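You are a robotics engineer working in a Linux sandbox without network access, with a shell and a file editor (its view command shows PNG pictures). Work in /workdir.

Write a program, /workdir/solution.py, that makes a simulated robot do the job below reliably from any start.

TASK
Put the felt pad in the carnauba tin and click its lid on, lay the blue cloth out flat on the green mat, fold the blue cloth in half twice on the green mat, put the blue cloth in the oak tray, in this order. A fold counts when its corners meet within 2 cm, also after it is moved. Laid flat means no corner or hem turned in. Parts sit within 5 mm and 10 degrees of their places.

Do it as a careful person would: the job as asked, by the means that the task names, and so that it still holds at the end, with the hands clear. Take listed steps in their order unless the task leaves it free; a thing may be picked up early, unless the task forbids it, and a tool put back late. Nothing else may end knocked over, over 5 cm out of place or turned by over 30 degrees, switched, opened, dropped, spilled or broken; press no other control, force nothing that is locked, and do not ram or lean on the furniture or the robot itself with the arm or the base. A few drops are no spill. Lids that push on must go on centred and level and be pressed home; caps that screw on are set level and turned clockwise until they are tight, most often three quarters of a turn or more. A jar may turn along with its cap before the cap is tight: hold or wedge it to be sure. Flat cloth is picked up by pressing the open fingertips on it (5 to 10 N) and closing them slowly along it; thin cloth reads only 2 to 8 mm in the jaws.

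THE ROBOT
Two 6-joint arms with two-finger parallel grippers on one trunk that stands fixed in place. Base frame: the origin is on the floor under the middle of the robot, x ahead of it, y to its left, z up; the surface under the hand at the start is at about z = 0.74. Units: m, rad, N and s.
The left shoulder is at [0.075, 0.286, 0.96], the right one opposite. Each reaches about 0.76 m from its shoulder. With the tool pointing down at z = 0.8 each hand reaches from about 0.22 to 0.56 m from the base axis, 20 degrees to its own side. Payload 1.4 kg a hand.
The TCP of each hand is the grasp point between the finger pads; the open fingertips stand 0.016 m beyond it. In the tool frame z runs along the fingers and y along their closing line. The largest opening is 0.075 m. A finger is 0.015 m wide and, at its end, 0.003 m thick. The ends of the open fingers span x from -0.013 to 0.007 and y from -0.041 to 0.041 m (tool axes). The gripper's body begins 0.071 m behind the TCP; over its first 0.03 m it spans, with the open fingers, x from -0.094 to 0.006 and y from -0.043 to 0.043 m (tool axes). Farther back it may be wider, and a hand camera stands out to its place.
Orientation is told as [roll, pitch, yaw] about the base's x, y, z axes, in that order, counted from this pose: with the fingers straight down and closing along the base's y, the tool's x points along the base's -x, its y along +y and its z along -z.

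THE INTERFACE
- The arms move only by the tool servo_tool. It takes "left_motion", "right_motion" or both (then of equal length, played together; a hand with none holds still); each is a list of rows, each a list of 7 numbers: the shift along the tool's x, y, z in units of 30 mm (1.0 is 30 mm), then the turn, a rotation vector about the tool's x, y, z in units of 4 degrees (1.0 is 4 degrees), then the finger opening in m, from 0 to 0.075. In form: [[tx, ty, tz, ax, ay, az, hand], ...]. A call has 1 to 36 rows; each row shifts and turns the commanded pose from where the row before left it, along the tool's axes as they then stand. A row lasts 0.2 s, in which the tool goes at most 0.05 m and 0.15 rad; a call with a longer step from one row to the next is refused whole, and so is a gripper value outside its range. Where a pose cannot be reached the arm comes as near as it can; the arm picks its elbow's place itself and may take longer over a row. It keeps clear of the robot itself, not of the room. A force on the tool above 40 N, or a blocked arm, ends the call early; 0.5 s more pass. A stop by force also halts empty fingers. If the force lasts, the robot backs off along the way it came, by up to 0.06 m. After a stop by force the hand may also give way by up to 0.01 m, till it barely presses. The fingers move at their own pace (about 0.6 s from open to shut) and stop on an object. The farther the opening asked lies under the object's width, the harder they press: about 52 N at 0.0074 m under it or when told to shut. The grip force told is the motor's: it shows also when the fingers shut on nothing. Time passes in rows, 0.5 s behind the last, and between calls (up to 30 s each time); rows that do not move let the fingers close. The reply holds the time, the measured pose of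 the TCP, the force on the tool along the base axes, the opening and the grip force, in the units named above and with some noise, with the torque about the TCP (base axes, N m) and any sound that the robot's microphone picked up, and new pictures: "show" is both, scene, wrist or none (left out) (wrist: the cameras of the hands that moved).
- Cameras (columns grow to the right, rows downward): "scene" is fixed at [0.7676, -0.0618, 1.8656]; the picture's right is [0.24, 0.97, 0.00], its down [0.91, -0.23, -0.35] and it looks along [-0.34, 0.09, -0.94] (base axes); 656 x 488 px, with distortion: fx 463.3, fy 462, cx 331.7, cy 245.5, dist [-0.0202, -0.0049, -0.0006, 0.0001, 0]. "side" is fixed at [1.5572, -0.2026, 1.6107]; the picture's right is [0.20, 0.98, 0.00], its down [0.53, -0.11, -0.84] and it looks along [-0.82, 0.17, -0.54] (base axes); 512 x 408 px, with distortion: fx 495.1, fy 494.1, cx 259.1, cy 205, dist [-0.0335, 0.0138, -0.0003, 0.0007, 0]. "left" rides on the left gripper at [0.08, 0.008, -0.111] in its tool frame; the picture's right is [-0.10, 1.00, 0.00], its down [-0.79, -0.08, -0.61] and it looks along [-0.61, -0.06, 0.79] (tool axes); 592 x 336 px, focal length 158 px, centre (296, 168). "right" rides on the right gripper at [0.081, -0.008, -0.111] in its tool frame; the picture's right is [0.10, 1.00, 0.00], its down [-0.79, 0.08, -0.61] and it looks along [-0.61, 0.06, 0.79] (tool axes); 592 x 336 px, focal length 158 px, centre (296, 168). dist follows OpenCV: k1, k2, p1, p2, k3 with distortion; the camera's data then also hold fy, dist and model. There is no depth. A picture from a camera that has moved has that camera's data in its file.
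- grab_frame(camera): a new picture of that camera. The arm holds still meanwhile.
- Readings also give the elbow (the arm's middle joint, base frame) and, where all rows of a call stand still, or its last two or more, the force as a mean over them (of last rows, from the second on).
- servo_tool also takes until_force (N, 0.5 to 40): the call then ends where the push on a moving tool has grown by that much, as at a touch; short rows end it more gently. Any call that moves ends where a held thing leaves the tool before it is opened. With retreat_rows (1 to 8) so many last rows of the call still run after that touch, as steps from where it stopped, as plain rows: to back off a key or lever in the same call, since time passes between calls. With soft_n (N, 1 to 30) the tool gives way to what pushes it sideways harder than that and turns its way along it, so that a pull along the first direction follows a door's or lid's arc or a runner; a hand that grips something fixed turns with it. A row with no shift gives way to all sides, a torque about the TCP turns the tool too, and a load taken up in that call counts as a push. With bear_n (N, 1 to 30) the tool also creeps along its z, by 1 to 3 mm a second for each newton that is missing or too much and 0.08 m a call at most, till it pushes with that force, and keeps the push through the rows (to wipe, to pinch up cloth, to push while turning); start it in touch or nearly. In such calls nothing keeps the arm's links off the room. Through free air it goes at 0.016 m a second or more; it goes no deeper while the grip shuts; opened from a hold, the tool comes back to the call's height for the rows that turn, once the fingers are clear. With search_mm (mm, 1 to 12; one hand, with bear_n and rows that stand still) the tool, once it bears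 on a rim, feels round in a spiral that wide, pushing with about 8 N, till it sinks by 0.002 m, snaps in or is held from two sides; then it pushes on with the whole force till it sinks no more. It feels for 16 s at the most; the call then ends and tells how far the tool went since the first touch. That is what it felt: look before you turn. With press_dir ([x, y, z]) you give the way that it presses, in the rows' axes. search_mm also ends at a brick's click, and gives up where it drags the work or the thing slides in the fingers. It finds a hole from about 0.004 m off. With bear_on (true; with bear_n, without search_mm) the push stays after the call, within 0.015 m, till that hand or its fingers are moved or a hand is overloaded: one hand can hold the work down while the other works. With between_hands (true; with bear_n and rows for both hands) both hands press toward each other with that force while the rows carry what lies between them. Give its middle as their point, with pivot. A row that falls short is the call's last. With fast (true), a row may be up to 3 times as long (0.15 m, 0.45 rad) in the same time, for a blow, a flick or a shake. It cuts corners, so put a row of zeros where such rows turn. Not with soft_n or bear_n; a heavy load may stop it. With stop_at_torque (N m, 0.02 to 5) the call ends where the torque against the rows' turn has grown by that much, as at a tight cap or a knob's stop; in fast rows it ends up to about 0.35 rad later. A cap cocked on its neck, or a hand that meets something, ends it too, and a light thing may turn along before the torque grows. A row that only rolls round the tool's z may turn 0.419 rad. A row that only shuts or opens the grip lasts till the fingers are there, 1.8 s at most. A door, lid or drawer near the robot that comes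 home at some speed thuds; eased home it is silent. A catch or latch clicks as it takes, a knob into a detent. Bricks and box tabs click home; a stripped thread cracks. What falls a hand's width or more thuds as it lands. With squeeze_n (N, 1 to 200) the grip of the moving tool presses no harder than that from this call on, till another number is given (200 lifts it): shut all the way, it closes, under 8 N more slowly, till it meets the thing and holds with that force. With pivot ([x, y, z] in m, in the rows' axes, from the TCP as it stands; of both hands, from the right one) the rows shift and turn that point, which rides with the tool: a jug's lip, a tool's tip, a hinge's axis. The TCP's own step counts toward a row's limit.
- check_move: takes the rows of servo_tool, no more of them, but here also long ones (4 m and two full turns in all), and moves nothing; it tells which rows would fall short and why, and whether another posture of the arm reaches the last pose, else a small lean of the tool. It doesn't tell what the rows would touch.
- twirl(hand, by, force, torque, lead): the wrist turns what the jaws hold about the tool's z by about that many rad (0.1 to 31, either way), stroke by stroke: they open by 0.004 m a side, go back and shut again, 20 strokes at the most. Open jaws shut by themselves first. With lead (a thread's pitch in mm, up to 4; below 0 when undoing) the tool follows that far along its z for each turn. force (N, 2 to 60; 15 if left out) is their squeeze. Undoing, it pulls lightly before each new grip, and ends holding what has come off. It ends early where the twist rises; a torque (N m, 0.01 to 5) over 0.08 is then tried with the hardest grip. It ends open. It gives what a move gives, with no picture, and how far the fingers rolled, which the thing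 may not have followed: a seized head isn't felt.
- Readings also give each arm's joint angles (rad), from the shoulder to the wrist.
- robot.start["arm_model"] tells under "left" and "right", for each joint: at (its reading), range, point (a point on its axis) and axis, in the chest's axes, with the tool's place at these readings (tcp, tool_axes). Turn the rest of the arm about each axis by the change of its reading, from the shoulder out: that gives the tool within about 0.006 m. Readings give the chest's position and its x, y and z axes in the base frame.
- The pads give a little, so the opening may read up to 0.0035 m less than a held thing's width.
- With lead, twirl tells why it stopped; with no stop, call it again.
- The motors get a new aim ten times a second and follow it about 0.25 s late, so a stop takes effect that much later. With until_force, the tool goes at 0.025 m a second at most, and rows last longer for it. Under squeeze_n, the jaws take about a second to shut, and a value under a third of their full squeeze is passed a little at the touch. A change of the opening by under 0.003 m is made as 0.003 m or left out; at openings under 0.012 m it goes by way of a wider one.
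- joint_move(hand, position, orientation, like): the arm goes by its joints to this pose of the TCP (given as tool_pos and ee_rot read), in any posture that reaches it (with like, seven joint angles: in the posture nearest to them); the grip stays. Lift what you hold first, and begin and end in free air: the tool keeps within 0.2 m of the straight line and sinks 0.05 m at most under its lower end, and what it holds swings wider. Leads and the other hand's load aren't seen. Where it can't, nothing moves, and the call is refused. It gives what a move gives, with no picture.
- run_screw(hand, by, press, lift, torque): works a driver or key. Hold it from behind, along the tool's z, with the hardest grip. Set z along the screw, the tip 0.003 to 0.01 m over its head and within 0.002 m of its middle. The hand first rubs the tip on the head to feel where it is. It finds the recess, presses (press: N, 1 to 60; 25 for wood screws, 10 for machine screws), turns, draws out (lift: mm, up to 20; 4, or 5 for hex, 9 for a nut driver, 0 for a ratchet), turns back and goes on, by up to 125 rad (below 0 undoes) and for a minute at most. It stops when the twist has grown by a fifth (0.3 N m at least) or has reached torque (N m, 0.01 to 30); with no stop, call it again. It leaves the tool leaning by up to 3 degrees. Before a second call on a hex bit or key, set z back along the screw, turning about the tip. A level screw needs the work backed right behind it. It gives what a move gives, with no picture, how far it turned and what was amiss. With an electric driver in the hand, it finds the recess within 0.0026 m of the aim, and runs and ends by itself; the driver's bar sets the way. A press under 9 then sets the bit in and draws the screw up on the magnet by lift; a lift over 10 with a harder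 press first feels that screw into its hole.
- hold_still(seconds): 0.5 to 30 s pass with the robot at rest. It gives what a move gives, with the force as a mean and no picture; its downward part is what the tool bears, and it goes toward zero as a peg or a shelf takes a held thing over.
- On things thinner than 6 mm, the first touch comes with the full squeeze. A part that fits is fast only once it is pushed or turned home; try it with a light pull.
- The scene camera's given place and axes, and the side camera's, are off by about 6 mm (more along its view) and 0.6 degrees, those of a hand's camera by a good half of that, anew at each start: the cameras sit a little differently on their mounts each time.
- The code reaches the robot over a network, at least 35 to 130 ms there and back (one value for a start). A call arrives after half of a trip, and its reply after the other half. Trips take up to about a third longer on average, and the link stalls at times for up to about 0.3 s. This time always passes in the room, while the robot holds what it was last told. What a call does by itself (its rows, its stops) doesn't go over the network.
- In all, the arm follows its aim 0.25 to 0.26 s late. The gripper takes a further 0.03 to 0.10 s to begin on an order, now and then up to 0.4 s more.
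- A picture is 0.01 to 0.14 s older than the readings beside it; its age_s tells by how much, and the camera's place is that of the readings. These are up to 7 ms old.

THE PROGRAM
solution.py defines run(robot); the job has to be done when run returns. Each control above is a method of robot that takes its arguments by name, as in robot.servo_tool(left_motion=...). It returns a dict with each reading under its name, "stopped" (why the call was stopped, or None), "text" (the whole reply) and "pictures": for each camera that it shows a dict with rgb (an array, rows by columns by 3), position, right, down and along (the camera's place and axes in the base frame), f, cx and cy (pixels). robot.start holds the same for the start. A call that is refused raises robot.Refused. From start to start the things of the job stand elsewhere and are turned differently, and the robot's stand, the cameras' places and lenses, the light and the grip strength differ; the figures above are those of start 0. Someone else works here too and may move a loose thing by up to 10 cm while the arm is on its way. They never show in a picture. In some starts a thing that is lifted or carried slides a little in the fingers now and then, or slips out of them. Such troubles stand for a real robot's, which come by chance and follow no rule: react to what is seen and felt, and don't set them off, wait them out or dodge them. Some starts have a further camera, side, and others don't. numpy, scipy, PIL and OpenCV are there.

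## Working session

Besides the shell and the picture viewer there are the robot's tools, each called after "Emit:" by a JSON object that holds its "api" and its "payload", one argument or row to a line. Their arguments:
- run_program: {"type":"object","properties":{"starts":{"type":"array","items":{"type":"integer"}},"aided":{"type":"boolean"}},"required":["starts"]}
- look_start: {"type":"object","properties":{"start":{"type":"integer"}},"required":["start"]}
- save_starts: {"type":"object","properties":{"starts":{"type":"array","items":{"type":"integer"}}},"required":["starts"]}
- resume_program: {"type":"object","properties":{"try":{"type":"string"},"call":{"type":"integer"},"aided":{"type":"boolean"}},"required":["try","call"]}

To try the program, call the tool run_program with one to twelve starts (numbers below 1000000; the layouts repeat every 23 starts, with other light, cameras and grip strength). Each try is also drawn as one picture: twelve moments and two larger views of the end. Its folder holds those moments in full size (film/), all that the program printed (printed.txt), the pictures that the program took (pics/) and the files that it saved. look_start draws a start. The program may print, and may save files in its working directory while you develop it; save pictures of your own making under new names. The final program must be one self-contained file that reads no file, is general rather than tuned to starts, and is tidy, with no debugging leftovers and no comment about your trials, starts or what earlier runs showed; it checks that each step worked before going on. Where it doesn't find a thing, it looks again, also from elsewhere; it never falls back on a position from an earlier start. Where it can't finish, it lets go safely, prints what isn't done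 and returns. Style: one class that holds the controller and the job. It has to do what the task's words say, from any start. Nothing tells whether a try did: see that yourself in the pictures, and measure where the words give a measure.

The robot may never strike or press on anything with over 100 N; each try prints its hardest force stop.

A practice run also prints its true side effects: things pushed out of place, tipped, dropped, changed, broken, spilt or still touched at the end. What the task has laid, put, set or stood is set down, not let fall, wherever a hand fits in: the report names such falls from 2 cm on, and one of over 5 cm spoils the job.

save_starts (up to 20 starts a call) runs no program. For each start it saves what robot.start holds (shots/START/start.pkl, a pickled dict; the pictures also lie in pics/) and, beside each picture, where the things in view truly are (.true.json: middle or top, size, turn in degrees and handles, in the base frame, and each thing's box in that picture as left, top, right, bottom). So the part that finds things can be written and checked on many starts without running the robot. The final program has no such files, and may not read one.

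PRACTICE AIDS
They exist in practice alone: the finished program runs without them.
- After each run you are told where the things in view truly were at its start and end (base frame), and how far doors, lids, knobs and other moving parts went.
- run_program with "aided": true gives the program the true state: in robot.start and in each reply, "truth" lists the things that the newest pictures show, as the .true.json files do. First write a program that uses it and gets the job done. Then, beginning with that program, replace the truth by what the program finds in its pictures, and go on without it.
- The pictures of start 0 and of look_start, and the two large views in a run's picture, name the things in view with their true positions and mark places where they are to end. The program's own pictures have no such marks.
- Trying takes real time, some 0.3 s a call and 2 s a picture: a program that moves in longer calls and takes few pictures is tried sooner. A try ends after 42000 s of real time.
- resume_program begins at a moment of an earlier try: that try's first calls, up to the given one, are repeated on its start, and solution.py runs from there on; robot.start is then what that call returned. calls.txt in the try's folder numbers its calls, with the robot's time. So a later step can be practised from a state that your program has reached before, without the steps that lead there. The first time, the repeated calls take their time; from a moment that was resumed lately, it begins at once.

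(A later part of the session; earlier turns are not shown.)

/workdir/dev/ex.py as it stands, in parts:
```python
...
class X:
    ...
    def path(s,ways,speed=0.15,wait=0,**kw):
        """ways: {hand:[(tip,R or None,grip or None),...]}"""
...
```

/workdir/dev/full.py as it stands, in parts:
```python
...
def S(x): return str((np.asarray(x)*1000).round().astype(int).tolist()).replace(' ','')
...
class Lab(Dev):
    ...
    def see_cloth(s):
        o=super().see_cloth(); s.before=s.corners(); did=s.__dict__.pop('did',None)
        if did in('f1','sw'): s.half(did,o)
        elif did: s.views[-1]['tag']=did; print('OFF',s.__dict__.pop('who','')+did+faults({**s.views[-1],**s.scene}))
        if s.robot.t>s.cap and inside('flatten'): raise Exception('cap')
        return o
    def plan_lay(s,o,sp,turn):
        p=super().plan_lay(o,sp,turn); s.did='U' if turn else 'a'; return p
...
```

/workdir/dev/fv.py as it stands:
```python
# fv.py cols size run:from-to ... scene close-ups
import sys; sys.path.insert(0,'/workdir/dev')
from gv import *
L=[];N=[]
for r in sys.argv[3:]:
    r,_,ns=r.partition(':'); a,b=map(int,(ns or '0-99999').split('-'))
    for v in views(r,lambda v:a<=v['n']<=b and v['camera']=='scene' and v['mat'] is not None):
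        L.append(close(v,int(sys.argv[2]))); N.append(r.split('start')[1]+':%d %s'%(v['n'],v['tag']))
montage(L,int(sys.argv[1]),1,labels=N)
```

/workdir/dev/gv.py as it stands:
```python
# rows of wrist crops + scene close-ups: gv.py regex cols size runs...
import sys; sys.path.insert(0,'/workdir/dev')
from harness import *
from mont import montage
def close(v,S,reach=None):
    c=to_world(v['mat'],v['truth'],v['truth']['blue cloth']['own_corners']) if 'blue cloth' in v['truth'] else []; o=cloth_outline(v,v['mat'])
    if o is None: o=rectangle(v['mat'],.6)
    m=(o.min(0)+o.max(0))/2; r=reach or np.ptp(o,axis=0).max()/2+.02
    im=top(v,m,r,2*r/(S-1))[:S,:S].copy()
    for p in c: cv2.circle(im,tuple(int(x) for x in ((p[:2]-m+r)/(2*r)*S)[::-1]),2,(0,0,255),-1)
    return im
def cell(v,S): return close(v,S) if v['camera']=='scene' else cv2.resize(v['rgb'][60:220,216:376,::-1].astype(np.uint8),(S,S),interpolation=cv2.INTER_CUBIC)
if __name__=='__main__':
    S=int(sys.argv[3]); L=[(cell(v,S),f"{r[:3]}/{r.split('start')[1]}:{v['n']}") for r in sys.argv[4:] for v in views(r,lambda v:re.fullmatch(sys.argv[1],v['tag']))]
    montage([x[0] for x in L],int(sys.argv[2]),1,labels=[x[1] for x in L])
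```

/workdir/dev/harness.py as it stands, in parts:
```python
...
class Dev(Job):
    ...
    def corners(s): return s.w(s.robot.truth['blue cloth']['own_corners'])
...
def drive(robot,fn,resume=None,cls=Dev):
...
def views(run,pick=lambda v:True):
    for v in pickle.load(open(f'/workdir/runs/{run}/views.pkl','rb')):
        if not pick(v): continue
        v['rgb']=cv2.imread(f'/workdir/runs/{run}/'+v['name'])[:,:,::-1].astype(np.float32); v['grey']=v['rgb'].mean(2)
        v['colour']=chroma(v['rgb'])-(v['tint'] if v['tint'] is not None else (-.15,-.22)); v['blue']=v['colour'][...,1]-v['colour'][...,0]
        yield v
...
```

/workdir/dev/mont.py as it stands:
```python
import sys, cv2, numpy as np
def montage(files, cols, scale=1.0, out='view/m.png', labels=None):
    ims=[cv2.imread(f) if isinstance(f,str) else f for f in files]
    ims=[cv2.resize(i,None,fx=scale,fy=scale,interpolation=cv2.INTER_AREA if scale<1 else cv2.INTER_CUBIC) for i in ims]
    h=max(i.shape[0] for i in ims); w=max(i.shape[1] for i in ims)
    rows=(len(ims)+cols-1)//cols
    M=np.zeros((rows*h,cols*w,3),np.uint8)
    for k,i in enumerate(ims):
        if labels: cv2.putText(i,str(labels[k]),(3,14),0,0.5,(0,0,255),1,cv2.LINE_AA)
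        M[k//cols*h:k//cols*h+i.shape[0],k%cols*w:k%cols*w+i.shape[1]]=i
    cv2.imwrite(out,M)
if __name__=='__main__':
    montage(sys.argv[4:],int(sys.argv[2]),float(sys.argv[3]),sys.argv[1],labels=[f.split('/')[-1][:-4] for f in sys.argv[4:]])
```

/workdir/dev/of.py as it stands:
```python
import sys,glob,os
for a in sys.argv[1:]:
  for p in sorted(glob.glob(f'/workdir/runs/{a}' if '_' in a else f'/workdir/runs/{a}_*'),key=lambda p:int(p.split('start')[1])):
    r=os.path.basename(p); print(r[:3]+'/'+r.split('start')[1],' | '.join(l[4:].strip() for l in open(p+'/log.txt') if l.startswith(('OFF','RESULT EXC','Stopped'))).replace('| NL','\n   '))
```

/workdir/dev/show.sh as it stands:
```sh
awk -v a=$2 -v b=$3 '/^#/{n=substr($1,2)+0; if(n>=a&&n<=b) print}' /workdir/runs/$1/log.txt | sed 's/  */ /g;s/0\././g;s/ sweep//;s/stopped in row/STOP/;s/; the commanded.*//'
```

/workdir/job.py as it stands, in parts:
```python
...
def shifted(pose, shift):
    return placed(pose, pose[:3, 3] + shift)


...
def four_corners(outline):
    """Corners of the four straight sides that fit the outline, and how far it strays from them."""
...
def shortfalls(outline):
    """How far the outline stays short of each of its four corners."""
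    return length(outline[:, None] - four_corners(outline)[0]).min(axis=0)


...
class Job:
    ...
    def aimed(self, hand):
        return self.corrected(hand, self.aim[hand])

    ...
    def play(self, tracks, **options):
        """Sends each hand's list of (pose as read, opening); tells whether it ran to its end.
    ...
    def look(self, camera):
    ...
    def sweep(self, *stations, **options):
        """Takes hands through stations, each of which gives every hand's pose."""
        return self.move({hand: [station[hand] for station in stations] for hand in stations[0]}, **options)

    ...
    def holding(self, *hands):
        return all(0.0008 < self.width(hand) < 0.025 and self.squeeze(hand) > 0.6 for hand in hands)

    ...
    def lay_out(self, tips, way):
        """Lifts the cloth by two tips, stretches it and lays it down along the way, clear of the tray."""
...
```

Emit:
{"api": "run_program", "payload": {
  "starts": [3,5,7,9,10,11,13,14,18,19,20,22],
  "aided": true
}}

```text
start 3: the program ran to its end; ended at 622 s after 326 calls; force stops 0; side effects: none; picture: runs/190_start3/film.png
truly, at the start (base frame, m): felt pad middle [0.401, -0.523, 0.757], turned -14.0 degrees; carnauba tin lid middle [0.433, -0.668, 0.765], turned -104.0 degrees; blue cloth middle [0.461, 0.138, 0.758], its own corners [[0.41, 0.177, 0.741], [0.369, 0.083, 0.746], [0.565, 0.102, 0.741], [0.507, 0.263, 0.741]], 27% lying open; green mat top [0.42, -0.18, 0.74], turned -90.0 degrees; oak tray top [0.426, -0.506, 0.748], turned -14.0 degrees; carnauba wax tin middle [0.34, -0.646, 0.769], turned -14.0 degrees; oak tray middle [0.416, -0.547, 0.756], turned -14.0 degrees
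truly, at the end (base frame, m): felt pad middle [0.431, -0.647, 0.777], turned -29.0 degrees; carnauba tin lid middle [0.429, -0.647, 0.787], turned -82.0 degrees; blue cloth middle [0.434, -0.161, 0.742], its own corners [[0.58, -0.335, 0.755], [0.565, -0.045, 0.741], [0.28, 0.003, 0.741], [0.264, -0.302, 0.748]], 94% lying open; green mat top [0.42, -0.18, 0.74], turned -90.0 degrees; oak tray top [0.516, -0.507, 0.748], turned -14.0 degrees; carnauba wax tin middle [0.429, -0.647, 0.769], turned -11.0 degrees; oak tray middle [0.505, -0.548, 0.756], turned -14.0 degrees
EXC Exception('cap') real 1477 cpu 12

start 5: the program ran to its end; ended at 547 s after 306 calls; force stops 1, the hardest at 40 N; side effects: none; picture: runs/190_start5/film.png
truly, at the start (base frame, m): felt pad middle [0.456, -0.479, 0.757], turned -21.0 degrees; carnauba tin lid middle [0.469, -0.628, 0.765], turned -111.0 degrees; blue cloth middle [0.556, 0.204, 0.76], its own corners [[0.527, 0.264, 0.741], [0.475, 0.183, 0.753], [0.625, 0.195, 0.741], [0.6, 0.32, 0.741]], 22% lying open; green mat top [0.52, -0.13, 0.74], turned -90.0 degrees; oak tray top [0.483, -0.466, 0.748], turned -21.0 degrees; carnauba wax tin middle [0.38, -0.594, 0.769], turned -21.0 degrees; oak tray middle [0.468, -0.505, 0.756], turned -21.0 degrees
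truly, at the end (base frame, m): felt pad middle [0.423, -0.596, 0.777], turned -37.0 degrees; carnauba tin lid middle [0.421, -0.593, 0.787], turned -72.0 degrees; blue cloth middle [0.53, -0.464, 0.753], its own corners [[0.475, -0.368, 0.754], [0.472, -0.377, 0.76], [0.502, -0.354, 0.751], [0.484, -0.371, 0.758]], 27% lying open; green mat top [0.52, -0.13, 0.74], turned -90.0 degrees; oak tray top [0.524, -0.464, 0.748], turned -21.0 degrees; carnauba wax tin middle [0.421, -0.593, 0.769], turned -20.0 degrees; oak tray middle [0.509, -0.504, 0.756], turned -21.0 degrees
 real 1211 cpu 10

start 7: the program ran to its end; ended at 496 s after 276 calls; force stops 0; side effects: none; picture: runs/190_start7/film.png
truly, at the start (base frame, m): felt pad middle [0.443, -0.473, 0.757], turned 91.0 degrees; carnauba tin lid middle [0.576, -0.406, 0.765], turned 1.0 degrees; blue cloth middle [0.496, 0.241, 0.758], its own corners [[0.444, 0.27, 0.741], [0.416, 0.173, 0.75], [0.589, 0.243, 0.743], [0.544, 0.37, 0.741]], 26% lying open; green mat top [0.47, -0.08, 0.74], turned -90.0 degrees; oak tray top [0.421, -0.454, 0.748], turned 91.0 degrees; oak tray middle [0.463, -0.453, 0.756], turned 91.0 degrees; carnauba wax tin middle [0.578, -0.501, 0.769], turned 91.0 degrees
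truly, at the end (base frame, m): felt pad middle [0.552, -0.507, 0.777], turned 54.0 degrees; carnauba tin lid middle [0.551, -0.507, 0.787], turned -9.0 degrees; blue cloth middle [0.388, -0.465, 0.752], its own corners [[0.46, -0.378, 0.751], [0.456, -0.378, 0.75], [0.455, -0.382, 0.755], [0.463, -0.386, 0.755]], 26% lying open; green mat top [0.47, -0.08, 0.74], turned -90.0 degrees; oak tray top [0.393, -0.458, 0.748], turned 91.0 degrees; oak tray middle [0.435, -0.457, 0.756], turned 91.0 degrees; carnauba wax tin middle [0.551, -0.507, 0.769], turned 87.0 degrees
 real 1070 cpu 9

start 9: the program ran to its end; ended at 634 s after 349 calls; force stops 0; side effects: none; picture: runs/190_start9/film.png
truly, at the start (base frame, m): felt pad middle [0.369, -0.44, 0.757], turned 124.0 degrees; carnauba tin lid middle [0.442, -0.311, 0.765], turned 34.0 degrees; blue cloth middle [0.417, 0.241, 0.757], its own corners [[0.367, 0.282, 0.741], [0.336, 0.194, 0.741], [0.512, 0.245, 0.741], [0.515, 0.334, 0.741]], 27% lying open; green mat top [0.42, -0.13, 0.74], turned -90.0 degrees; oak tray top [0.339, -0.436, 0.748], turned 124.0 degrees; oak tray middle [0.374, -0.412, 0.756], turned 124.0 degrees; carnauba wax tin middle [0.496, -0.389, 0.769], turned 124.0 degrees
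truly, at the end (base frame, m): felt pad middle [0.497, -0.454, 0.777], turned 142.0 degrees; carnauba tin lid middle [0.495, -0.455, 0.787], turned 26.0 degrees; blue cloth middle [0.519, -0.099, 0.742], its own corners [[0.341, 0.043, 0.742], [0.39, -0.273, 0.752], [0.697, -0.231, 0.755], [0.654, 0.076, 0.741]], 95% lying open; green mat top [0.42, -0.13, 0.74], turned -90.0 degrees; oak tray top [0.34, -0.507, 0.748], turned 126.0 degrees; oak tray middle [0.374, -0.482, 0.756], turned 126.0 degrees; carnauba wax tin middle [0.495, -0.455, 0.769], turned 128.0 degrees
EXC Exception('cap') real 1365 cpu 11

start 10: the program ran to its end; ended at 625 s after 353 calls; force stops 0; side effects: none; picture: runs/190_start10/film.png
truly, at the start (base frame, m): felt pad middle [0.414, -0.396, 0.757], turned 37.0 degrees; carnauba tin lid middle [0.546, -0.465, 0.765], turned -53.0 degrees; blue cloth middle [0.516, 0.184, 0.759], its own corners [[0.48, 0.238, 0.741], [0.416, 0.174, 0.743], [0.593, 0.182, 0.741], [0.618, 0.275, 0.741]], 23% lying open; green mat top [0.47, -0.13, 0.74], turned -90.0 degrees; oak tray top [0.417, -0.366, 0.748], turned 37.0 degrees; carnauba wax tin middle [0.47, -0.521, 0.769], turned 37.0 degrees; oak tray middle [0.442, -0.4, 0.756], turned 37.0 degrees
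truly, at the end (base frame, m): felt pad middle [0.474, -0.614, 0.777], turned 25.0 degrees; carnauba tin lid middle [0.472, -0.614, 0.787], turned -62.0 degrees; blue cloth middle [0.426, -0.066, 0.742], its own corners [[0.259, -0.215, 0.741], [0.575, -0.23, 0.751], [0.589, 0.089, 0.744], [0.274, 0.101, 0.746]], 97% lying open; green mat top [0.47, -0.13, 0.74], turned -90.0 degrees; oak tray top [0.417, -0.459, 0.748], turned 37.0 degrees; oak tray middle [0.442, -0.492, 0.756], turned 37.0 degrees; carnauba wax tin middle [0.472, -0.614, 0.769], turned 37.0 degrees
EXC Exception('cap') real 1486 cpu 13

start 11: the program ran to its end; ended at 533 s after 301 calls; force stops 0; side effects: none; picture: runs/190_start11/film.png
truly, at the start (base frame, m): felt pad middle [0.442, -0.253, 0.757], turned 67.0 degrees; carnauba tin lid middle [0.59, -0.246, 0.765], turned -23.0 degrees; blue cloth middle [0.518, 0.39, 0.757], its own corners [[0.458, 0.41, 0.741], [0.441, 0.318, 0.75], [0.608, 0.396, 0.741], [0.552, 0.52, 0.745]], 24% lying open; green mat top [0.47, 0.02, 0.74], turned -90.0 degrees; oak tray top [0.429, -0.226, 0.748], turned 67.0 degrees; oak tray middle [0.468, -0.242, 0.756], turned 67.0 degrees; carnauba wax tin middle [0.553, -0.333, 0.769], turned 67.0 degrees
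truly, at the end (base frame, m): felt pad middle [0.591, -0.459, 0.777], turned 56.0 degrees; carnauba tin lid middle [0.591, -0.46, 0.787], turned -31.0 degrees; blue cloth middle [0.467, -0.35, 0.753], its own corners [[0.411, -0.251, 0.756], [0.41, -0.253, 0.754], [0.443, -0.253, 0.759], [0.44, -0.243, 0.753]], 27% lying open; green mat top [0.47, 0.02, 0.74], turned -90.0 degrees; oak tray top [0.465, -0.355, 0.748], turned 68.0 degrees
 real 1113 cpu 10

start 13: the program ran to its end; ended at 544 s after 309 calls; force stops 0; side effects: none; picture: runs/190_start13/film.png
truly, at the start (base frame, m): felt pad middle [0.328, -0.411, 0.757], turned -20.0 degrees; carnauba tin lid middle [0.343, -0.559, 0.765], turned -110.0 degrees; blue cloth middle [0.406, 0.218, 0.76], its own corners [[0.371, 0.271, 0.741], [0.316, 0.19, 0.751], [0.481, 0.223, 0.741], [0.467, 0.327, 0.741]], 22% lying open; green mat top [0.42, -0.13, 0.74], turned -90.0 degrees; oak tray top [0.354, -0.397, 0.748], turned -20.0 degrees; oak tray middle [0.34, -0.436, 0.756], turned -20.0 degrees; carnauba wax tin middle [0.254, -0.526, 0.769], turned -20.0 degrees
truly, at the end (base frame, m): felt pad middle [0.393, -0.585, 0.777], turned -46.0 degrees; carnauba tin lid middle [0.391, -0.585, 0.787], turned -88.0 degrees; blue cloth middle [0.497, -0.451, 0.753], its own corners [[0.454, -0.355, 0.749], [0.453, -0.358, 0.751], [0.458, -0.334, 0.749], [0.443, -0.364, 0.762]], 28% lying open; green mat top [0.42, -0.13, 0.74], turned -90.0 degrees; oak tray top [0.489, -0.453, 0.748], turned -19.0 degrees; carnauba wax tin middle [0.391, -0.585, 0.769], turned -19.0 degrees; oak tray middle [0.475, -0.493, 0.756], turned -19.0 degrees
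 real 1236 cpu 10

start 14: the program ran to its end; ended at 641 s after 373 calls; force stops 0; side effects: none; picture: runs/190_start14/film.png
truly, at the start (base frame, m): felt pad middle [0.479, -0.42, 0.757], turned 168.0 degrees; carnauba tin lid middle [0.444, -0.275, 0.765], turned 78.0 degrees; blue cloth middle [0.562, 0.357, 0.758], its own corners [[0.541, 0.427, 0.741], [0.474, 0.355, 0.743], [0.642, 0.36, 0.741], [0.65, 0.439, 0.741]], 23% lying open; green mat top [0.52, 0.02, 0.74], turned -90.0 degrees; oak tray top [0.455, -0.437, 0.748], turned 168.0 degrees; oak tray middle [0.464, -0.396, 0.756], turned 168.0 degrees; carnauba wax tin middle [0.537, -0.296, 0.769], turned 168.0 degrees
truly, at the end (base frame, m): felt pad middle [0.645, -0.288, 0.777], turned -174.0 degrees; carnauba tin lid middle [0.643, -0.287, 0.787], turned 49.0 degrees; blue cloth middle [0.445, 0.016, 0.746], its own corners [[0.593, -0.131, 0.741], [0.537, 0.162, 0.763], [0.339, 0.142, 0.773], [0.331, -0.119, 0.76]], 69% lying open; green mat top [0.52, 0.02, 0.74], turned -90.0 degrees; oak tray top [0.566, -0.432, 0.748], turned 170.0 degrees
EXC Exception('cap') real 1484 cpu 11

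start 18: the program ran to its end; ended at 545 s after 332 calls; force stops 0; side effects: none; picture: runs/190_start18/film.png
truly, at the start (base frame, m): felt pad middle [0.5, -0.459, 0.757], turned -164.0 degrees; carnauba tin lid middle [0.4, -0.348, 0.765], turned 106.0 degrees; blue cloth middle [0.447, 0.22, 0.759], its own corners [[0.404, 0.268, 0.741], [0.353, 0.187, 0.743], [0.542, 0.179, 0.741], [0.535, 0.324, 0.741]], 27% lying open; green mat top [0.47, -0.13, 0.74], turned -90.0 degrees; oak tray top [0.487, -0.486, 0.748], turned -164.0 degrees; oak tray middle [0.475, -0.445, 0.756], turned -164.0 degrees; carnauba wax tin middle [0.491, -0.322, 0.769], turned -164.0 degrees
truly, at the end (base frame, m): felt pad middle [0.453, -0.36, 0.777], turned -148.0 degrees; carnauba tin lid middle [0.451, -0.361, 0.787], turned 139.0 degrees; blue cloth middle [0.46, -0.538, 0.752], its own corners [[0.528, -0.445, 0.751], [0.521, -0.449, 0.76], [0.535, -0.461, 0.758], [0.519, -0.456, 0.757]], 26% lying open; green mat top [0.47, -0.13, 0.74], turned -90.0 degrees; oak tray top [0.444, -0.524, 0.748], turned -164.0 degrees; oak tray middle [0.433, -0.484, 0.756], turned -164.0 degrees; carnauba wax tin middle [0.451, -0.361, 0.769], turned -165.0 degrees
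 real 1150 cpu 10

start 19: the program ran to its end; ended at 628 s after 339 calls; force stops 0; side effects: none; picture: runs/190_start19/film.png
truly, at the start (base frame, m): felt pad middle [0.569, -0.421, 0.757], turned -125.0 degrees; carnauba tin lid middle [0.422, -0.398, 0.765], turned 145.0 degrees; blue cloth middle [0.524, 0.27, 0.759], its own corners [[0.464, 0.305, 0.741], [0.443, 0.212, 0.759], [0.613, 0.292, 0.741], [0.567, 0.392, 0.741]], 26% lying open; green mat top [0.52, -0.13, 0.74], turned -90.0 degrees; oak tray top [0.575, -0.45, 0.748], turned -125.0 degrees; carnauba wax tin middle [0.476, -0.32, 0.769], turned -125.0 degrees; oak tray middle [0.541, -0.426, 0.756], turned -125.0 degrees
truly, at the end (base frame, m): felt pad middle [0.476, -0.364, 0.777], turned -115.0 degrees; carnauba tin lid middle [0.475, -0.366, 0.787], turned 158.0 degrees; blue cloth middle [0.494, -0.06, 0.743], its own corners [[0.61, 0.11, 0.741], [0.663, -0.199, 0.747], [0.343, -0.23, 0.747], [0.359, 0.043, 0.741]], 86% lying open; green mat top [0.52, -0.13, 0.74], turned -90.0 degrees; oak tray top [0.574, -0.497, 0.748], turned -125.0 degrees; carnauba wax tin middle [0.475, -0.366, 0.769], turned -126.0 degrees; oak tray middle [0.54, -0.473, 0.756], turned -125.0 degrees
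EXC Exception('cap') real 1279 cpu 11

start 20: the program ran to its end; ended at 482 s after 284 calls; force stops 0; side effects: none; picture: runs/190_start20/film.png
truly, at the start (base frame, m): felt pad middle [0.476, -0.414, 0.757], turned -8.0 degrees; carnauba tin lid middle [0.521, -0.556, 0.765], turned -98.0 degrees; blue cloth middle [0.5, 0.167, 0.758], its own corners [[0.441, 0.196, 0.741], [0.417, 0.104, 0.746], [0.614, 0.184, 0.741], [0.529, 0.294, 0.741]], 28% lying open; green mat top [0.52, -0.18, 0.74], turned -90.0 degrees; oak tray top [0.499, -0.395, 0.748], turned -8.0 degrees; carnauba wax tin middle [0.427, -0.542, 0.769], turned -8.0 degrees; oak tray middle [0.493, -0.437, 0.756], turned -8.0 degrees
truly, at the end (base frame, m): felt pad middle [0.524, -0.629, 0.777], turned -23.0 degrees; carnauba tin lid middle [0.521, -0.629, 0.787], turned -73.0 degrees; blue cloth middle [0.614, -0.481, 0.753], its own corners [[0.544, -0.39, 0.754], [0.544, -0.393, 0.751], [0.551, -0.396, 0.758], [0.556, -0.389, 0.754]], 26% lying open; green mat top [0.52, -0.18, 0.74], turned -90.0 degrees; oak tray top [0.588, -0.48, 0.748], turned -7.0 degrees; carnauba wax tin middle [0.521, -0.629, 0.769], turned -5.0 degrees
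 real 1008 cpu 9

start 22: the program ran to its end; ended at 647 s after 385 calls; force stops 0; side effects: none; picture: runs/190_start22/film.png
truly, at the start (base frame, m): felt pad middle [0.46, -0.38, 0.757], turned 28.0 degrees; carnauba tin lid middle [0.58, -0.468, 0.765], turned -62.0 degrees; blue cloth middle [0.541, 0.28, 0.759], its own corners [[0.508, 0.339, 0.741], [0.457, 0.274, 0.753], [0.629, 0.248, 0.741], [0.631, 0.371, 0.753]], 22% lying open; green mat top [0.52, -0.08, 0.74], turned -90.0 degrees; oak tray top [0.467, -0.351, 0.748], turned 28.0 degrees; carnauba wax tin middle [0.496, -0.512, 0.769], turned 28.0 degrees; oak tray middle [0.487, -0.388, 0.756], turned 28.0 degrees
truly, at the end (base frame, m): felt pad middle [0.501, -0.569, 0.777], turned 13.0 degrees; carnauba tin lid middle [0.501, -0.569, 0.787], turned -54.0 degrees; blue cloth middle [0.573, -0.042, 0.744], its own corners [[0.5, 0.138, 0.749], [0.454, -0.178, 0.745], [0.547, -0.219, 0.741], [0.53, 0.102, 0.742]], 56% lying open; green mat top [0.52, -0.08, 0.74], turned -90.0 degrees; oak tray top [0.469, -0.408, 0.748], turned 29.0 degrees; carnauba wax tin middle [0.501, -0.569, 0.769], turned 29.0 degrees; oak tray middle [0.489, -0.445, 0.756], turned 29.0 degrees
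EXC Exception('cap') real 1653 cpu 10
```

```bash
cd /workdir; python dev/of.py 190 | sed 's/ | / /g'; grep -h -B2 "passed its limit" runs/190_start5/log.txt | cut -c1-250
```

```text
190/3 t90 [0,0,18] 3+H39% 32ao54(85u./72u.) 21+ai55(72u./..) 2~ai56(79u16o/..) 2~ai63(71o30o/..) 23ao39(.69u/.17o) ~0?ai49% 2H35% x0ao61% 23+ai19(../.48u) 23ai20(../.49u) LT EXC Exception('cap')
190/5 t90 [0,0,18] xH32% 20ao34% 30ai33(17o./28o17o) 21ao11 FP7 NP6 
    #178 t301 z[9,19,5,3] 0.98 mid l0 r-6 f1 #201 [[-1,5,3],[-4,17,15]] m6 sw #208  m5 s [[-18,-3,16],[-6,-1,2]] l2.8/13 [29,11] [23,26] r2.8/11 e [[-2,-4]] t0.2 #266 saw 31 n82 s[-4,4] =29/30 [[-9,4,5],[19,-5,-3],[-3,7,9]] PAT #271 saw 28 n83 s[-3,6] =29/30 [[-9,4,4],[19,-6,-2],[-3,7,9]] STOW li 29 li 29 #301 saw 38 n84 s[5,18] =38/38 [[-11,0,6],[22,-19,-1],[-1,-9,6]] PAT #306 saw 34 n86 s[5,19] =38/39 [[-9,0,6],[23,-20,-3],[0,-9,4]] DONE t547
190/7 t109 [0,0,18] ~H35% ~3ai59% 30ao10 NP3 
    #163 t276 z[2,1,1,1] 0.98 mid l3 r1 f1 #186 [[-3,4,0],[2,-8,0]] m7 sw #193  m8 s [[8,2,1],[3,4,1]] l2.7/14 [25,20] [24,20] r2.7/12 e [[-2,3]] t0.0 #244 saw 14 n92 s[4,1] =12/14 [[7,2,0],[12,-1,7],[9,3,8]] PAT #249 saw 14 n91 s[5,1] =12/13 [[7,0,0],[12,0,5],[9,4,5]] STOW li 13 #271 saw 12 n87 s[1,-1] =11/11 [[5,1,1],[7,-8,4],[1,-4,4]] PAT #276 saw 9 n87 s[1,-1] =11/12 [[4,0,1],[6,-9,5],[-1,-4,5]] DONE t496
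190/9 t91 [0,0,18] 3H27% 31+ao51% 01ai27(../57u.) 01ai12 NP6 FP5 
    #180 t314 z[1,11,10,4] 0.97 mid l-2 r-10 f1 #201 [] m52 the first fold is crooked 01ai11 NP5 FP7 32ao7 NP6 FP7 
    #272 t495 z[4,10,18,4] 0.98 mid l0 r-7 f1 #303 [] m59 the first fold is crooked 01+ai34(34o./..) 32ao8 LT EXC Exception('cap')
190/10 t91 [0,0,18] 3H37% 3~ao56% 2~ai33(50u./..) 30ao26(73o./..) 30ao28(75o./..) 30ao27(75o./..) 21Uo42(../55o23o) 3H36% 31ao44% 21ai43% 31+ao47% 32ai7 NP5 LT EXC Exception('cap')
190/11 t127 [0,0,18] 3H47% 3~ao69% 21ai8 NP10 FP4 
    #180 t300 z[5,1,6,6] 0.98 mid l1 r0 f1 #202 [[2,-6,8],[1,-1,3]] m7 sw #209  m7 s [[2,1,3],[6,0,8]] l2.9/13 [35,21] [32,20] r1.7/42 e [[3,-4]] t0.1 #264 saw 44 n63 s[10,8] =47/47 [[1,-1,2],[28,-25,-2],[24,-40,7]] PAT #269 saw 42 n66 s[11,8] =44/45 [[2,0,2],[30,-24,0],[24,-37,5]] STOW li 43 li 44 #296 saw 36 n87 s[19,10] =34/34 [[3,0,2],[22,-24,-1],[14,-31,5]] PAT #301 saw 36 n88 s[18,10] =33/33 [[2,0,2],[21,-23,-1],[13,-30,5]] DONE t532
190/13 t83 [0,0,18] 3+H35% 31ao52% 30ai33(.39o/..) 21ao8 FP8 NP3 
    #188 t311 z[1,1,2,5] 0.97 mid l1 r-1 f1 #211 [[5,2,6],[0,0,2]] m4 sw #218  m4 s [[0,0,2],[-2,4,5]] l3.6/19 [41,15] [0,21] r4.2/26 e [[-2,0]] t0.0 #272 saw 15 n88 s[9,12] =58/62 [[-1,1,1],[24,9,1],[-31,-9,23]] PAT #277 saw 17 n88 s[10,12] =58/63 [[-1,1,1],[25,10,0],[-30,-9,23]] STOW li 58 li 58 #304 saw 22 n90 s[2,20] =35/41 [[-3,0,2],[21,5,0],[-14,1,22]] PAT #309 saw 22 n91 s[2,19] =34/36 [[-3,0,2],[21,5,0],[-13,6,13]] DONE t544
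190/14 t91 [0,0,18] xH28% ~0ai44% 30+ao39(73o./54u17o) 30ao39(71o./28o.) 30ao39(68o./34o.) 30ao38(73o./30o.) 2H31% 2xao48% 21?ai45% ~1?ai57% 01?ao36% 2H44% 23ai69% LT EXC Exception('cap')
190/18 t90 [0,0,18] 2H45% 21++ao21 FP17 NP3 
    #154 t241 z[1,7,1,1] 0.99 mid l-10 r-1 f1 #183 [] m55 the first fold is crooked 30+ai10 NP8 FP3 
    #226 t364 z[8,7,1,3] 0.99 mid l-1 r-1 f1 #248 [[-1,-1,2],[-2,4,10]] m5 sw #255  m3 s [[-4,-1,10],[2,-1,3]] l3.0/8 [28,9] [25,22] r2.9/8 e [[-1,2]] t0.1 #307 saw 19 n89 s[-2,-1] =21/21 [[-7,0,9],[12,-9,8],[2,1,13]] STOW li 21 #332 saw 20 n86 s[8,0] =18/19 [[-7,-3,9],[5,-17,7],[-10,-10,6]] the corner of the folded cloth could not be taken
190/19 t93 [0,0,18] 3H36% 31+ao63% 01ai14(../.22o) 01ai15(../.25o) 01ai15(.21o/.24o) ~1Uo52(.47u/22o65o) 32ai26(.29u/.58o) 01ao20(.32u/23u22o) NP27(.35u/.43u) FP25(.34u/.41u) FP24(.35u/.40u) NP25(.35u/.39u) FP23(.34u/.38u) NP24(.34u/.40u) 32ai24(.25u/.37u) NP26(.32u/.43u) FP27(.34u/.44u) FP26(.33u/.43u) LT EXC Exception('cap')
190/20 t91 [0,0,18] 2H38% x1ai59% 30+ao11 FP6 NP3 
    #163 t268 z[8,1,1,8] 0.98 mid l1 r0 f1 #185 [[3,-1,8],[2,-6,4]] m7 sw #192  m8 s [[5,2,6],[2,3,5]] l3.1/7 [22,17] [20,25] r2.8/7 e [[2,-2]] t0.4 #248 saw 17 n94 s[0,3] =14/14 [[6,3,3],[12,-7,3],[9,-4,6]] STOW li 13 li 13 #279 saw 15 n77 s[-4,0] =15/15 [[3,-1,5],[6,-13,5],[-2,-9,7]] PAT #284 saw 17 n80 s[-3,-1] =13/13 [[3,0,3],[6,-11,3],[-2,-7,7]] DONE t482
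190/22 t92 [0,0,18] 3H41% 3xai59% 01ao28(../29u22o) 32+ai11 NP8 FP3 
    #188 t315 z[1,1,1,1] 0.97 mid l2 r0 f1 #210 [[0,2,2],[2,3,0]] m3 sw #217  m6 s [[-3,1,1],[-2,-1,1]] l2.9/8 [31,21] [26,24] r2.5/8 r1.8/0 r2.2/0 the finger would not go under the hem xH24% 0x+ao28% 31ai44% xxao56% LT EXC Exception('cap')
#230 t399+2.4 scoop l[ 0.337 -0.019  0.776] F[0 1 1] w74.5 g0 
#231 t400+1.0 settle l[ 0.337 -0.019  0.773] F[-1  1  2] w74.5 g0 
#233 t401+1.4 scoop l[ 0.349 -0.023  0.772] F[0 0 0] w74.5 g0 stopped in row 4 (left hand): the force on the tool passed its limit at 40 N (the readings are from after the stop); the commanded pose is now the measured one stops so far: 1, the hardest
```

```bash
cd /workdir && cat > dev/sc2.py <<'E'
import sys; sys.path.insert(0,'/workdir/dev')
from gv import *
L=[];N=[]
for r in sys.argv[2:]:
    r,_,ns=r.partition(':'); a,b=map(int,ns.split('-'))
    for v in views(r,lambda v:a<=v['n']<=b):
        L.append(cv2.resize(v['rgb'][60:240,186:406,::-1].astype(np.uint8),(264,216),interpolation=cv2.INTER_CUBIC) if v['camera']!='scene' else close(v,216)); N.append(r.split('start')[1]+':%d %s %s'%(v['n'],v['camera'][0],v.get('label','')))
montage(L,int(sys.argv[1]),1,labels=N)
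E
python dev/sc2.py 6 190_start11:212-264 190_start13:220-272; sh dev/show.sh 190_start11 224 262 | grep -v aim_here
```

```text
#224 t382+1.4 r[ .346 -.043 .748] F[-1 -1 3] w3.2 g15 
#225 t383+1.0 r[ .34 -.048 .759] F[ 0 0 -1] w3.2 g14 
#226 t384+1.4 take_end r[ .349 -.029 .793] F[-3 -1 0] w3.2 g14 
#227 t385+.7 scoop l[.312 .088 .781] F[0 0 1] w74.9 g0 
#230 t387+2.4 scoop l[.311 .018 .775] F[0 2 0] w74.9 g0 
#231 t388+1.0 settle l[.309 .018 .773] F[0 1 0] w74.9 g0 
#233 t390+2.0 scoop l[.341 .039 .771] F[ 0 -1 -2] w74.9 g0 
#234 t393+2.6 scoop l[.319 .038 .754] F[ 0 0 -1] w8.2 g0 
#235 t394+1.5 l[.319 .038 .753] F[0 0 1] w5.1 g0 
#236 t396+1.5 l[.319 .038 .753] F[1 0 0] w2.9 g13 
#238 t398+2.0 l[.326 .064 .766] F[ 1 -2 -1] w2.9 g12 r[ .333 -.035 .758] F[0 2 0] w3.2 g14 
#239 t399+1.1 take_end r[ .306 -.043 .755] F[ 2 0 -1] w74.7 g0 
#240 t401+1.6 l[.336 .051 .785] F[-2 0 0] w2.9 g12 r[ .302 -.07 .777] F[-2 0 -1] w74.7 g0 
#241 t402+.8 scoop r[ .305 -.058 .782] F[-1 0 1] w74.7 g0 
#244 t404+2.3 scoop r[ .334 -.003 .774] F[-2 -2 1] w74.7 g0 
#245 t405+.9 settle r[ .334 -. .772] F[-1 -2 0] w74.7 g0 
#247 t407+2.0 scoop r[ .356 -.02 .771] F[-2 3 1] w74.5 g0 
#248 t409+2.7 scoop r[ .338 -.028 .753] F[0 0 1] w8.6 g0 
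#249 t410+1.1 r[ .338 -.028 .753] F[0 0 0] w5.1 g0 
#250 t411+.8 r[ .338 -.028 .753] F[0 0 0] w1.7 g42 
#252 t413+1.4 l[.341 .057 .783] F[-2 -3 0] w2.9 g12 r[ .338 -.034 .787] F[0 4 0] w1.7 g42 
#253 t417+4.2 l[.484 .046 .819] F[ 0 -1 1] w2.9 g13 r[ .482 -.053 .818] F[-3 0 -1] w1.7 g41 
#256 t420+3.1 l[.589 .027 .767] F[-3 -1 0] w2.9 g13 r[ .577 -.072 .767] F[-3 1 0] w1.7 g41 
#257 t421+1.0 settle l[.591 .029 .766] F[ 0 -4 1] w2.9 g12 r[ .579 -.072 .761] F[1 5 0] w1.7 g42 
#258 t422+.9 settle l[.591 .029 .762] F[ 1 -7 1] w2.9 g12 r[ .579 -.073 .762] F[ 2 7 -1] w1.7 g41 
#261 t423+1.4 l[.608 .042 .76 ] F[-2 1 0] w4.3 g0 r[ .596 -.089 .765] F[-5 -2 0] w4.3 g0 
#262 t425+1.6 l[.638 .037 .796] F[-2 -1 0] w4.3 g0 r[ .623 -.09 .797] F[2 1 0] w4.3 g0 
```

View /workdir/view/m.png

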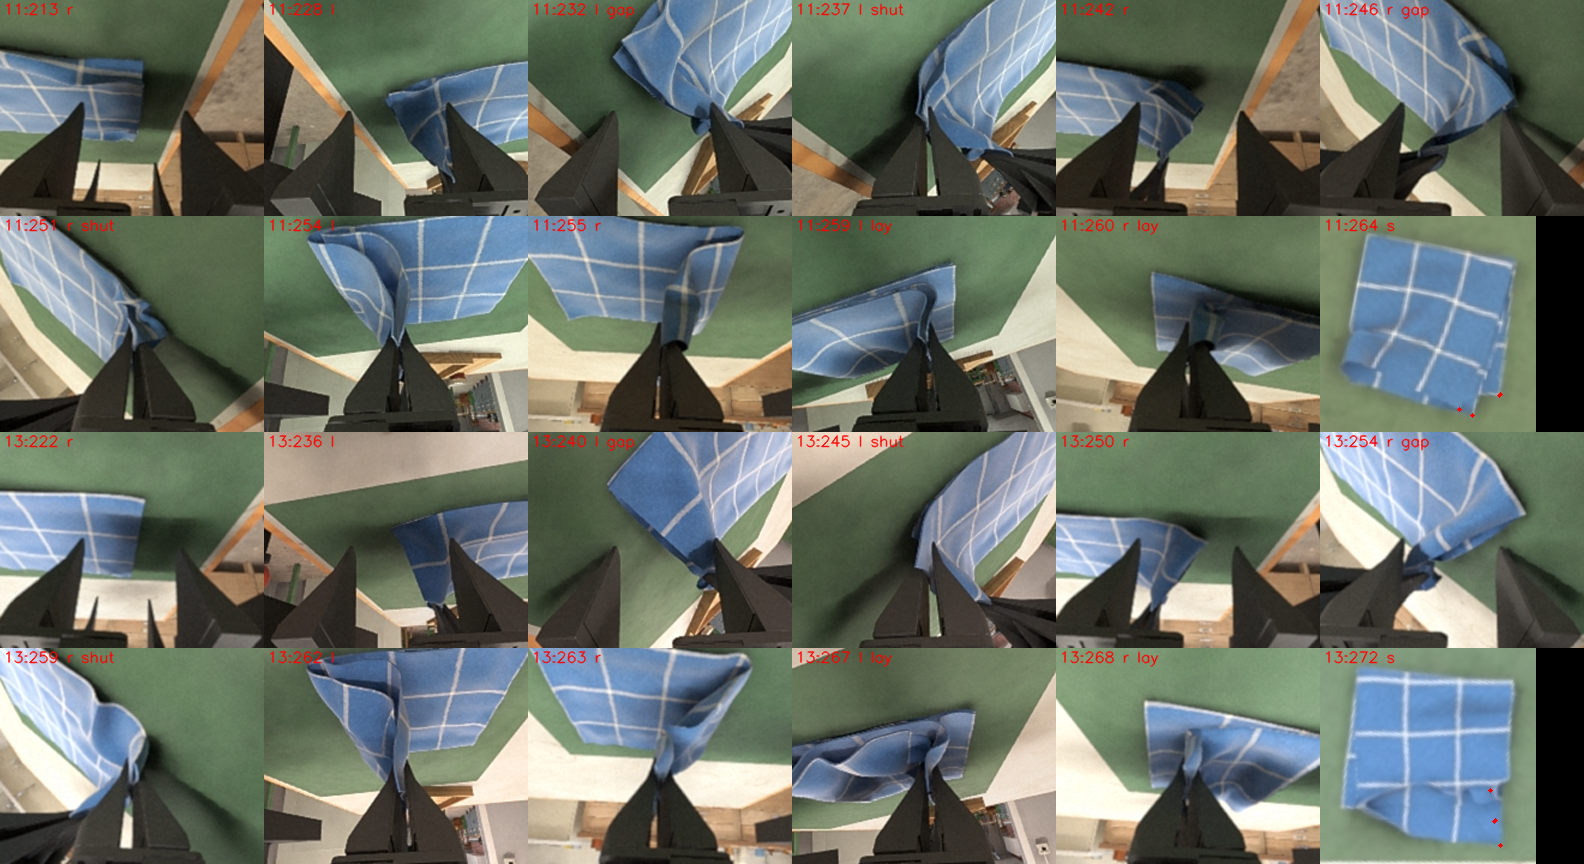

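```bash
cd /workdir && for s in 14 10 3 19; do grep -E '^#|^OFF' runs/190_start$s/log.txt | awk '/^#/{n=$1;t=$2} /^OFF/{printf "%s %s %s | ",n,t,$2}'; echo; done; cat > dev/sh.py <<'E'
from full import *
class Sh(Lab):
    shakes=[]
    def rep(s,tag):
        s.look('scene','sh'); s.look('left','sh'); m=(s.tip('left')+s.tip('right'))/2
        print('OFF',tag,S(s.corners()-m),s.holding('left'),s.holding('right'))
    def shake(s,hands,vec,pattern):
        base={h:s.aim[h] for h in hands}
        s.play({h:[(shifted(base[h],np.array(vec)*k),s.opening[h]) for k in list(pattern)+[0]*6] for h in hands},fast=True)
    def stretch(s):
        g=super().stretch()
        s.sweep({h:shifted(s.aimed(h),[0,-.018*side,0]) for h,side in SIDE.items()}); s.rep('hang')
        for vec,pattern in s.shakes:
            s.shake(SIDE,vec,pattern); s.rep(str(vec))
        return g
    def trial(s):
        o=s.see_cloth(); c=four_corners(o)[0]
        s.lay_out(*s.plan_lay(o,[c[shortfalls(o).argmax()]],False)); s.see_cloth()
E
cat > solution.py <<'E'
import sys; sys.path.insert(0,'/workdir/dev')
from sh import *
class X(Sh): shakes=[([.03,0,0],[1,-1]*4),([.06,0,0],[1,-1]*4),([.06,0,0],[1,1,-1,-1]*3),([0,0,.13],[1,1,0,0]*3),([0,0,.13],[1,0]*4)]
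def run(robot): drive(robot,lambda j:j.trial(),resume=('190_start14',N),cls=X)
E
```

```text
#69 t91+2.2 t91 | #98 t144+4.6 xH28% | #120 t187+5.8 ~0ai44% | #147 t237+6.4 30+ao39(73o./54u17o) | #172 t276+5.2 30ao39(71o./28o.) | #194 t314+5.2 30ao39(68o./34o.) | #215 t351+5.3 30ao38(73o./30o.) | #234 t381+4.6 2H31% | #257 t424+5.2 2xao48% | #292 t481+2.0 21?ai45% | #317 t531+6.0 ~1?ai57% | #334 t567+6.4 01?ao36% | #349 t600+4.6 2H44% | #371 t641+4.5 23ai69% | 
#71 t92+2.2 t91 | #100 t144+4.6 3H37% | #122 t185+5.6 3~ao56% | #142 t225+5.2 2~ai33(50u./..) | #162 t264+5.1 30ao26(73o./..) | #180 t302+5.6 30ao28(75o./..) | #200 t342+5.8 30ao27(75o./..) | #222 t382+5.8 21Uo42(../55o23o) | #237 t413+4.5 3H36% | #258 t458+6.4 31ao44% | #284 t504+4.6 21ai43% | #320 t565+5.2 31+ao47% | #344 t610+4.5 32ai7 | #352 t625+4.6 NP5 | 
#69 t90+2.3 t90 | #104 t151+4.6 3+H39% | #127 t195+5.8 32ao54(85u./72u.) | #156 t258+5.2 21+ai55(72u./..) | #175 t308+5.0 2~ai56(79u16o/..) | #193 t348+5.0 2~ai63(71o30o/..) | #218 t392+6.2 23ao39(.69u/.17o) | #245 t450+5.4 ~0?ai49% | #260 t482+4.6 2H35% | #280 t523+6.0 x0ao61% | #307 t578+5.0 23+ai19(../.48u) | #325 t622+5.0 23ai20(../.49u) | 
#71 t93+2.2 t93 | #102 t148+4.5 3H36% | #133 t201+5.6 31+ao63% | #152 t241+4.9 01ai14(../.22o) | #170 t278+5.0 01ai15(../.25o) | #189 t322+5.0 01ai15(.21o/.24o) | #207 t357+5.8 ~1Uo52(.47u/22o65o) | #226 t395+5.0 32ai26(.29u/.58o) | #246 t434+6.4 01ao20(.32u/23u22o) | #254 t451+5.0 NP27(.35u/.43u) | #262 t469+5.8 FP25(.34u/.41u) | #270 t487+5.5 FP24(.35u/.40u) | #278 t503+5.0 NP25(.35u/.39u) | #286 t520+5.5 FP23(.34u/.38u) | #294 t537+5.0 NP24(.34u/.40u) | #315 t577+5.2 32ai24(.25u/.37u) | #322 t592+5.0 NP26(.32u/.43u) | #330 t610+5.8 FP27(.34u/.44u) | #338 t628+5.6 FP26(.33u/.43u) | 
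```

```bash
cd /workdir && sed -i "s/,N)/,172)/" solution.py
```

```text
(no output)
```

Emit:
{"api": "resume_program", "payload": {
  "try": "190_start14",
  "call": 172,
  "aided": true
}}

```text
start 14: the program ran to its end; ended at 333 s after 45 calls; force stops 0; side effects: none; picture: runs/191_start14/film.png
truly, at the start (base frame, m): felt pad middle [0.479, -0.42, 0.757], turned 168.0 degrees; carnauba tin lid middle [0.444, -0.275, 0.765], turned 78.0 degrees; blue cloth middle [0.562, 0.357, 0.758], its own corners [[0.541, 0.427, 0.741], [0.474, 0.355, 0.743], [0.642, 0.36, 0.741], [0.65, 0.439, 0.741]], 23% lying open; green mat top [0.52, 0.02, 0.74], turned -90.0 degrees; oak tray top [0.455, -0.437, 0.748], turned 168.0 degrees; oak tray middle [0.464, -0.396, 0.756], turned 168.0 degrees; carnauba wax tin middle [0.537, -0.296, 0.769], turned 168.0 degrees
truly, at the end (base frame, m): felt pad middle [0.645, -0.288, 0.777], turned -174.0 degrees; carnauba tin lid middle [0.643, -0.287, 0.787], turned 49.0 degrees; blue cloth middle [0.526, 0.004, 0.743], its own corners [[0.694, -0.107, 0.751], [0.387, -0.019, 0.744], [0.367, 0.159, 0.741], [0.681, 0.147, 0.741]], 78% lying open; green mat top [0.52, 0.02, 0.74], turned -90.0 degrees; oak tray top [0.566, -0.432, 0.748], turned 170.0 degrees
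 real 134 cpu 2
```

```bash
cd /workdir; grep -E '^OFF|RESULT|shake' runs/191_*/log.txt | cut -c1-230; python dev/sc2.py 6 191_start14:0-999
```

```text
OFF 30ao39(71o./28o.)
OFF hang [[22,-104,1],[-44,-44,-240],[-38,126,-276],[5,122,-23]] True True
#194 t306+3.5 shake l[0.271 0.115 1.074] F[ 0  0 -1] w1.9 g50 r[ 0.271 -0.116  1.075] F[0 0 0] w3.3 g13 
OFF [0.03, 0, 0] [[20,-104,1],[-45,-46,-240],[-42,126,-276],[4,122,-23]] True True
#197 t309+3.5 shake l[0.277 0.114 1.068] F[ 0  1 -2] w1.9 g50 r[ 0.27  -0.116  1.074] F[0 0 0] w3.3 g14 
OFF [0.06, 0, 0] [[17,-104,3],[-42,-51,-241],[-44,122,-278],[7,122,-25]] True True
#200 t314+4.4 shake l[0.273 0.118 1.077] F[-1  0 -1] w1.9 g49 r[ 0.269 -0.118  1.08 ] F[0 0 0] w3.3 g13 
OFF [0.06, 0, 0] [[18,-107,1],[-26,-49,-242],[-17,128,-277],[5,125,-23]] True True
#203 t315+1.2 shake l[0.274 0.115 1.141] F[ 0 -1  0] w1.9 g50 r[ 0.271 -0.114  1.132] F[0 0 0] w3.3 g13  left hand out of reach, approached as far as the arm can: row 1 (row 1: joint 4 at its end (1 is at the shoulder); short by 0
OFF [0, 0, 0.13] [[20,-105,-5],[-44,-42,-248],[-25,135,-270],[5,122,-18]] True True
#208 t318+1.2 shake l[0.274 0.114 1.143] F[ 0 -1  2] w1.9 g50 r[ 0.272 -0.114  1.134] F[ 0 -1 -1] w3.3 g13  left hand out of reach, approached as far as the arm can: row 1 (row 1: joint 4 at its end (1 is at the shoulder); short b
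OFF [0, 0, 0.13] [[19,-105,-4],[-47,-42,-248],[-26,133,-270],[5,121,-18]] True True
OFF 30a39(72o./37o.)
RESULT None
```

View /workdir/view/m.png

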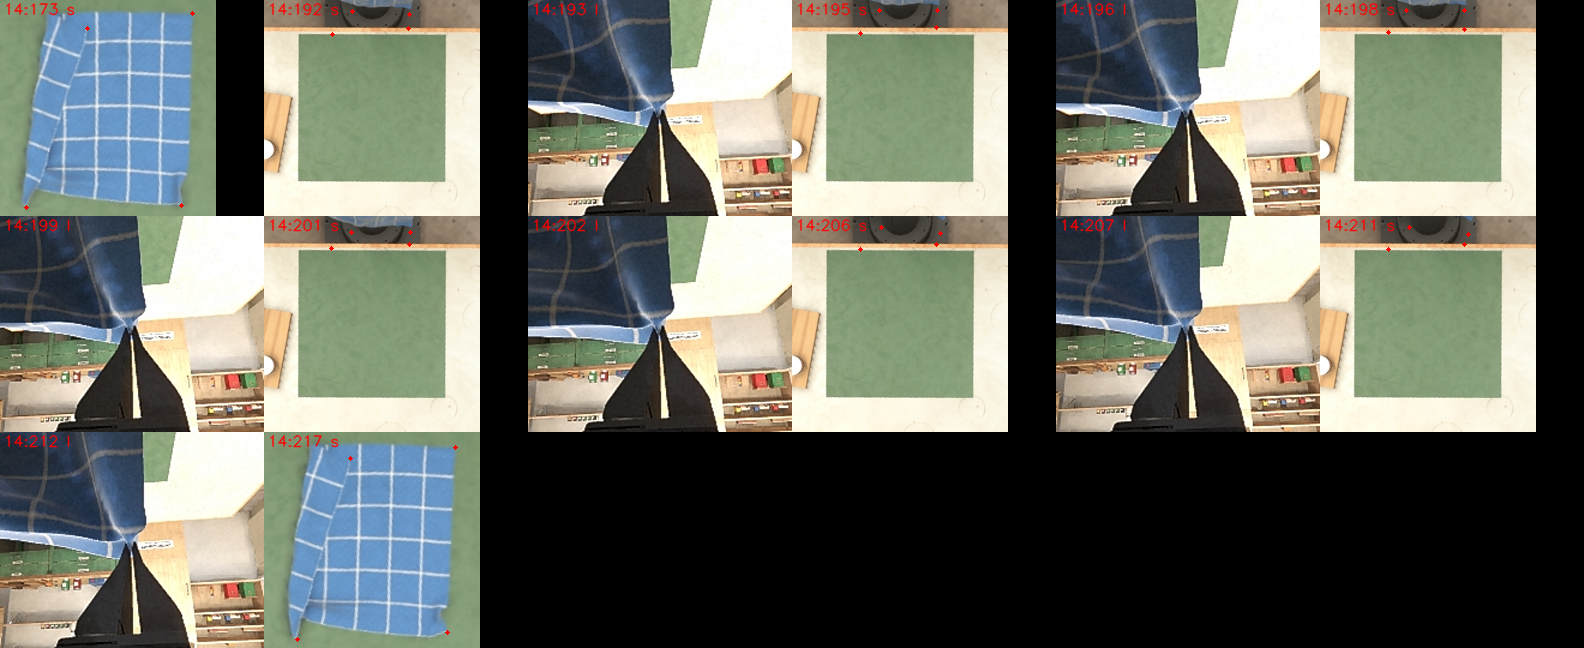

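```bash
cd /workdir && python dev/fv.py 10 160 190_start3:100-400 190_start10:100-345 190_start19:100-320 189_start12:100-275 190_start14:230-400 189_start8:100-260 190_start5:90-165 2>&1 | tail -1
```

```text
(no output)
```

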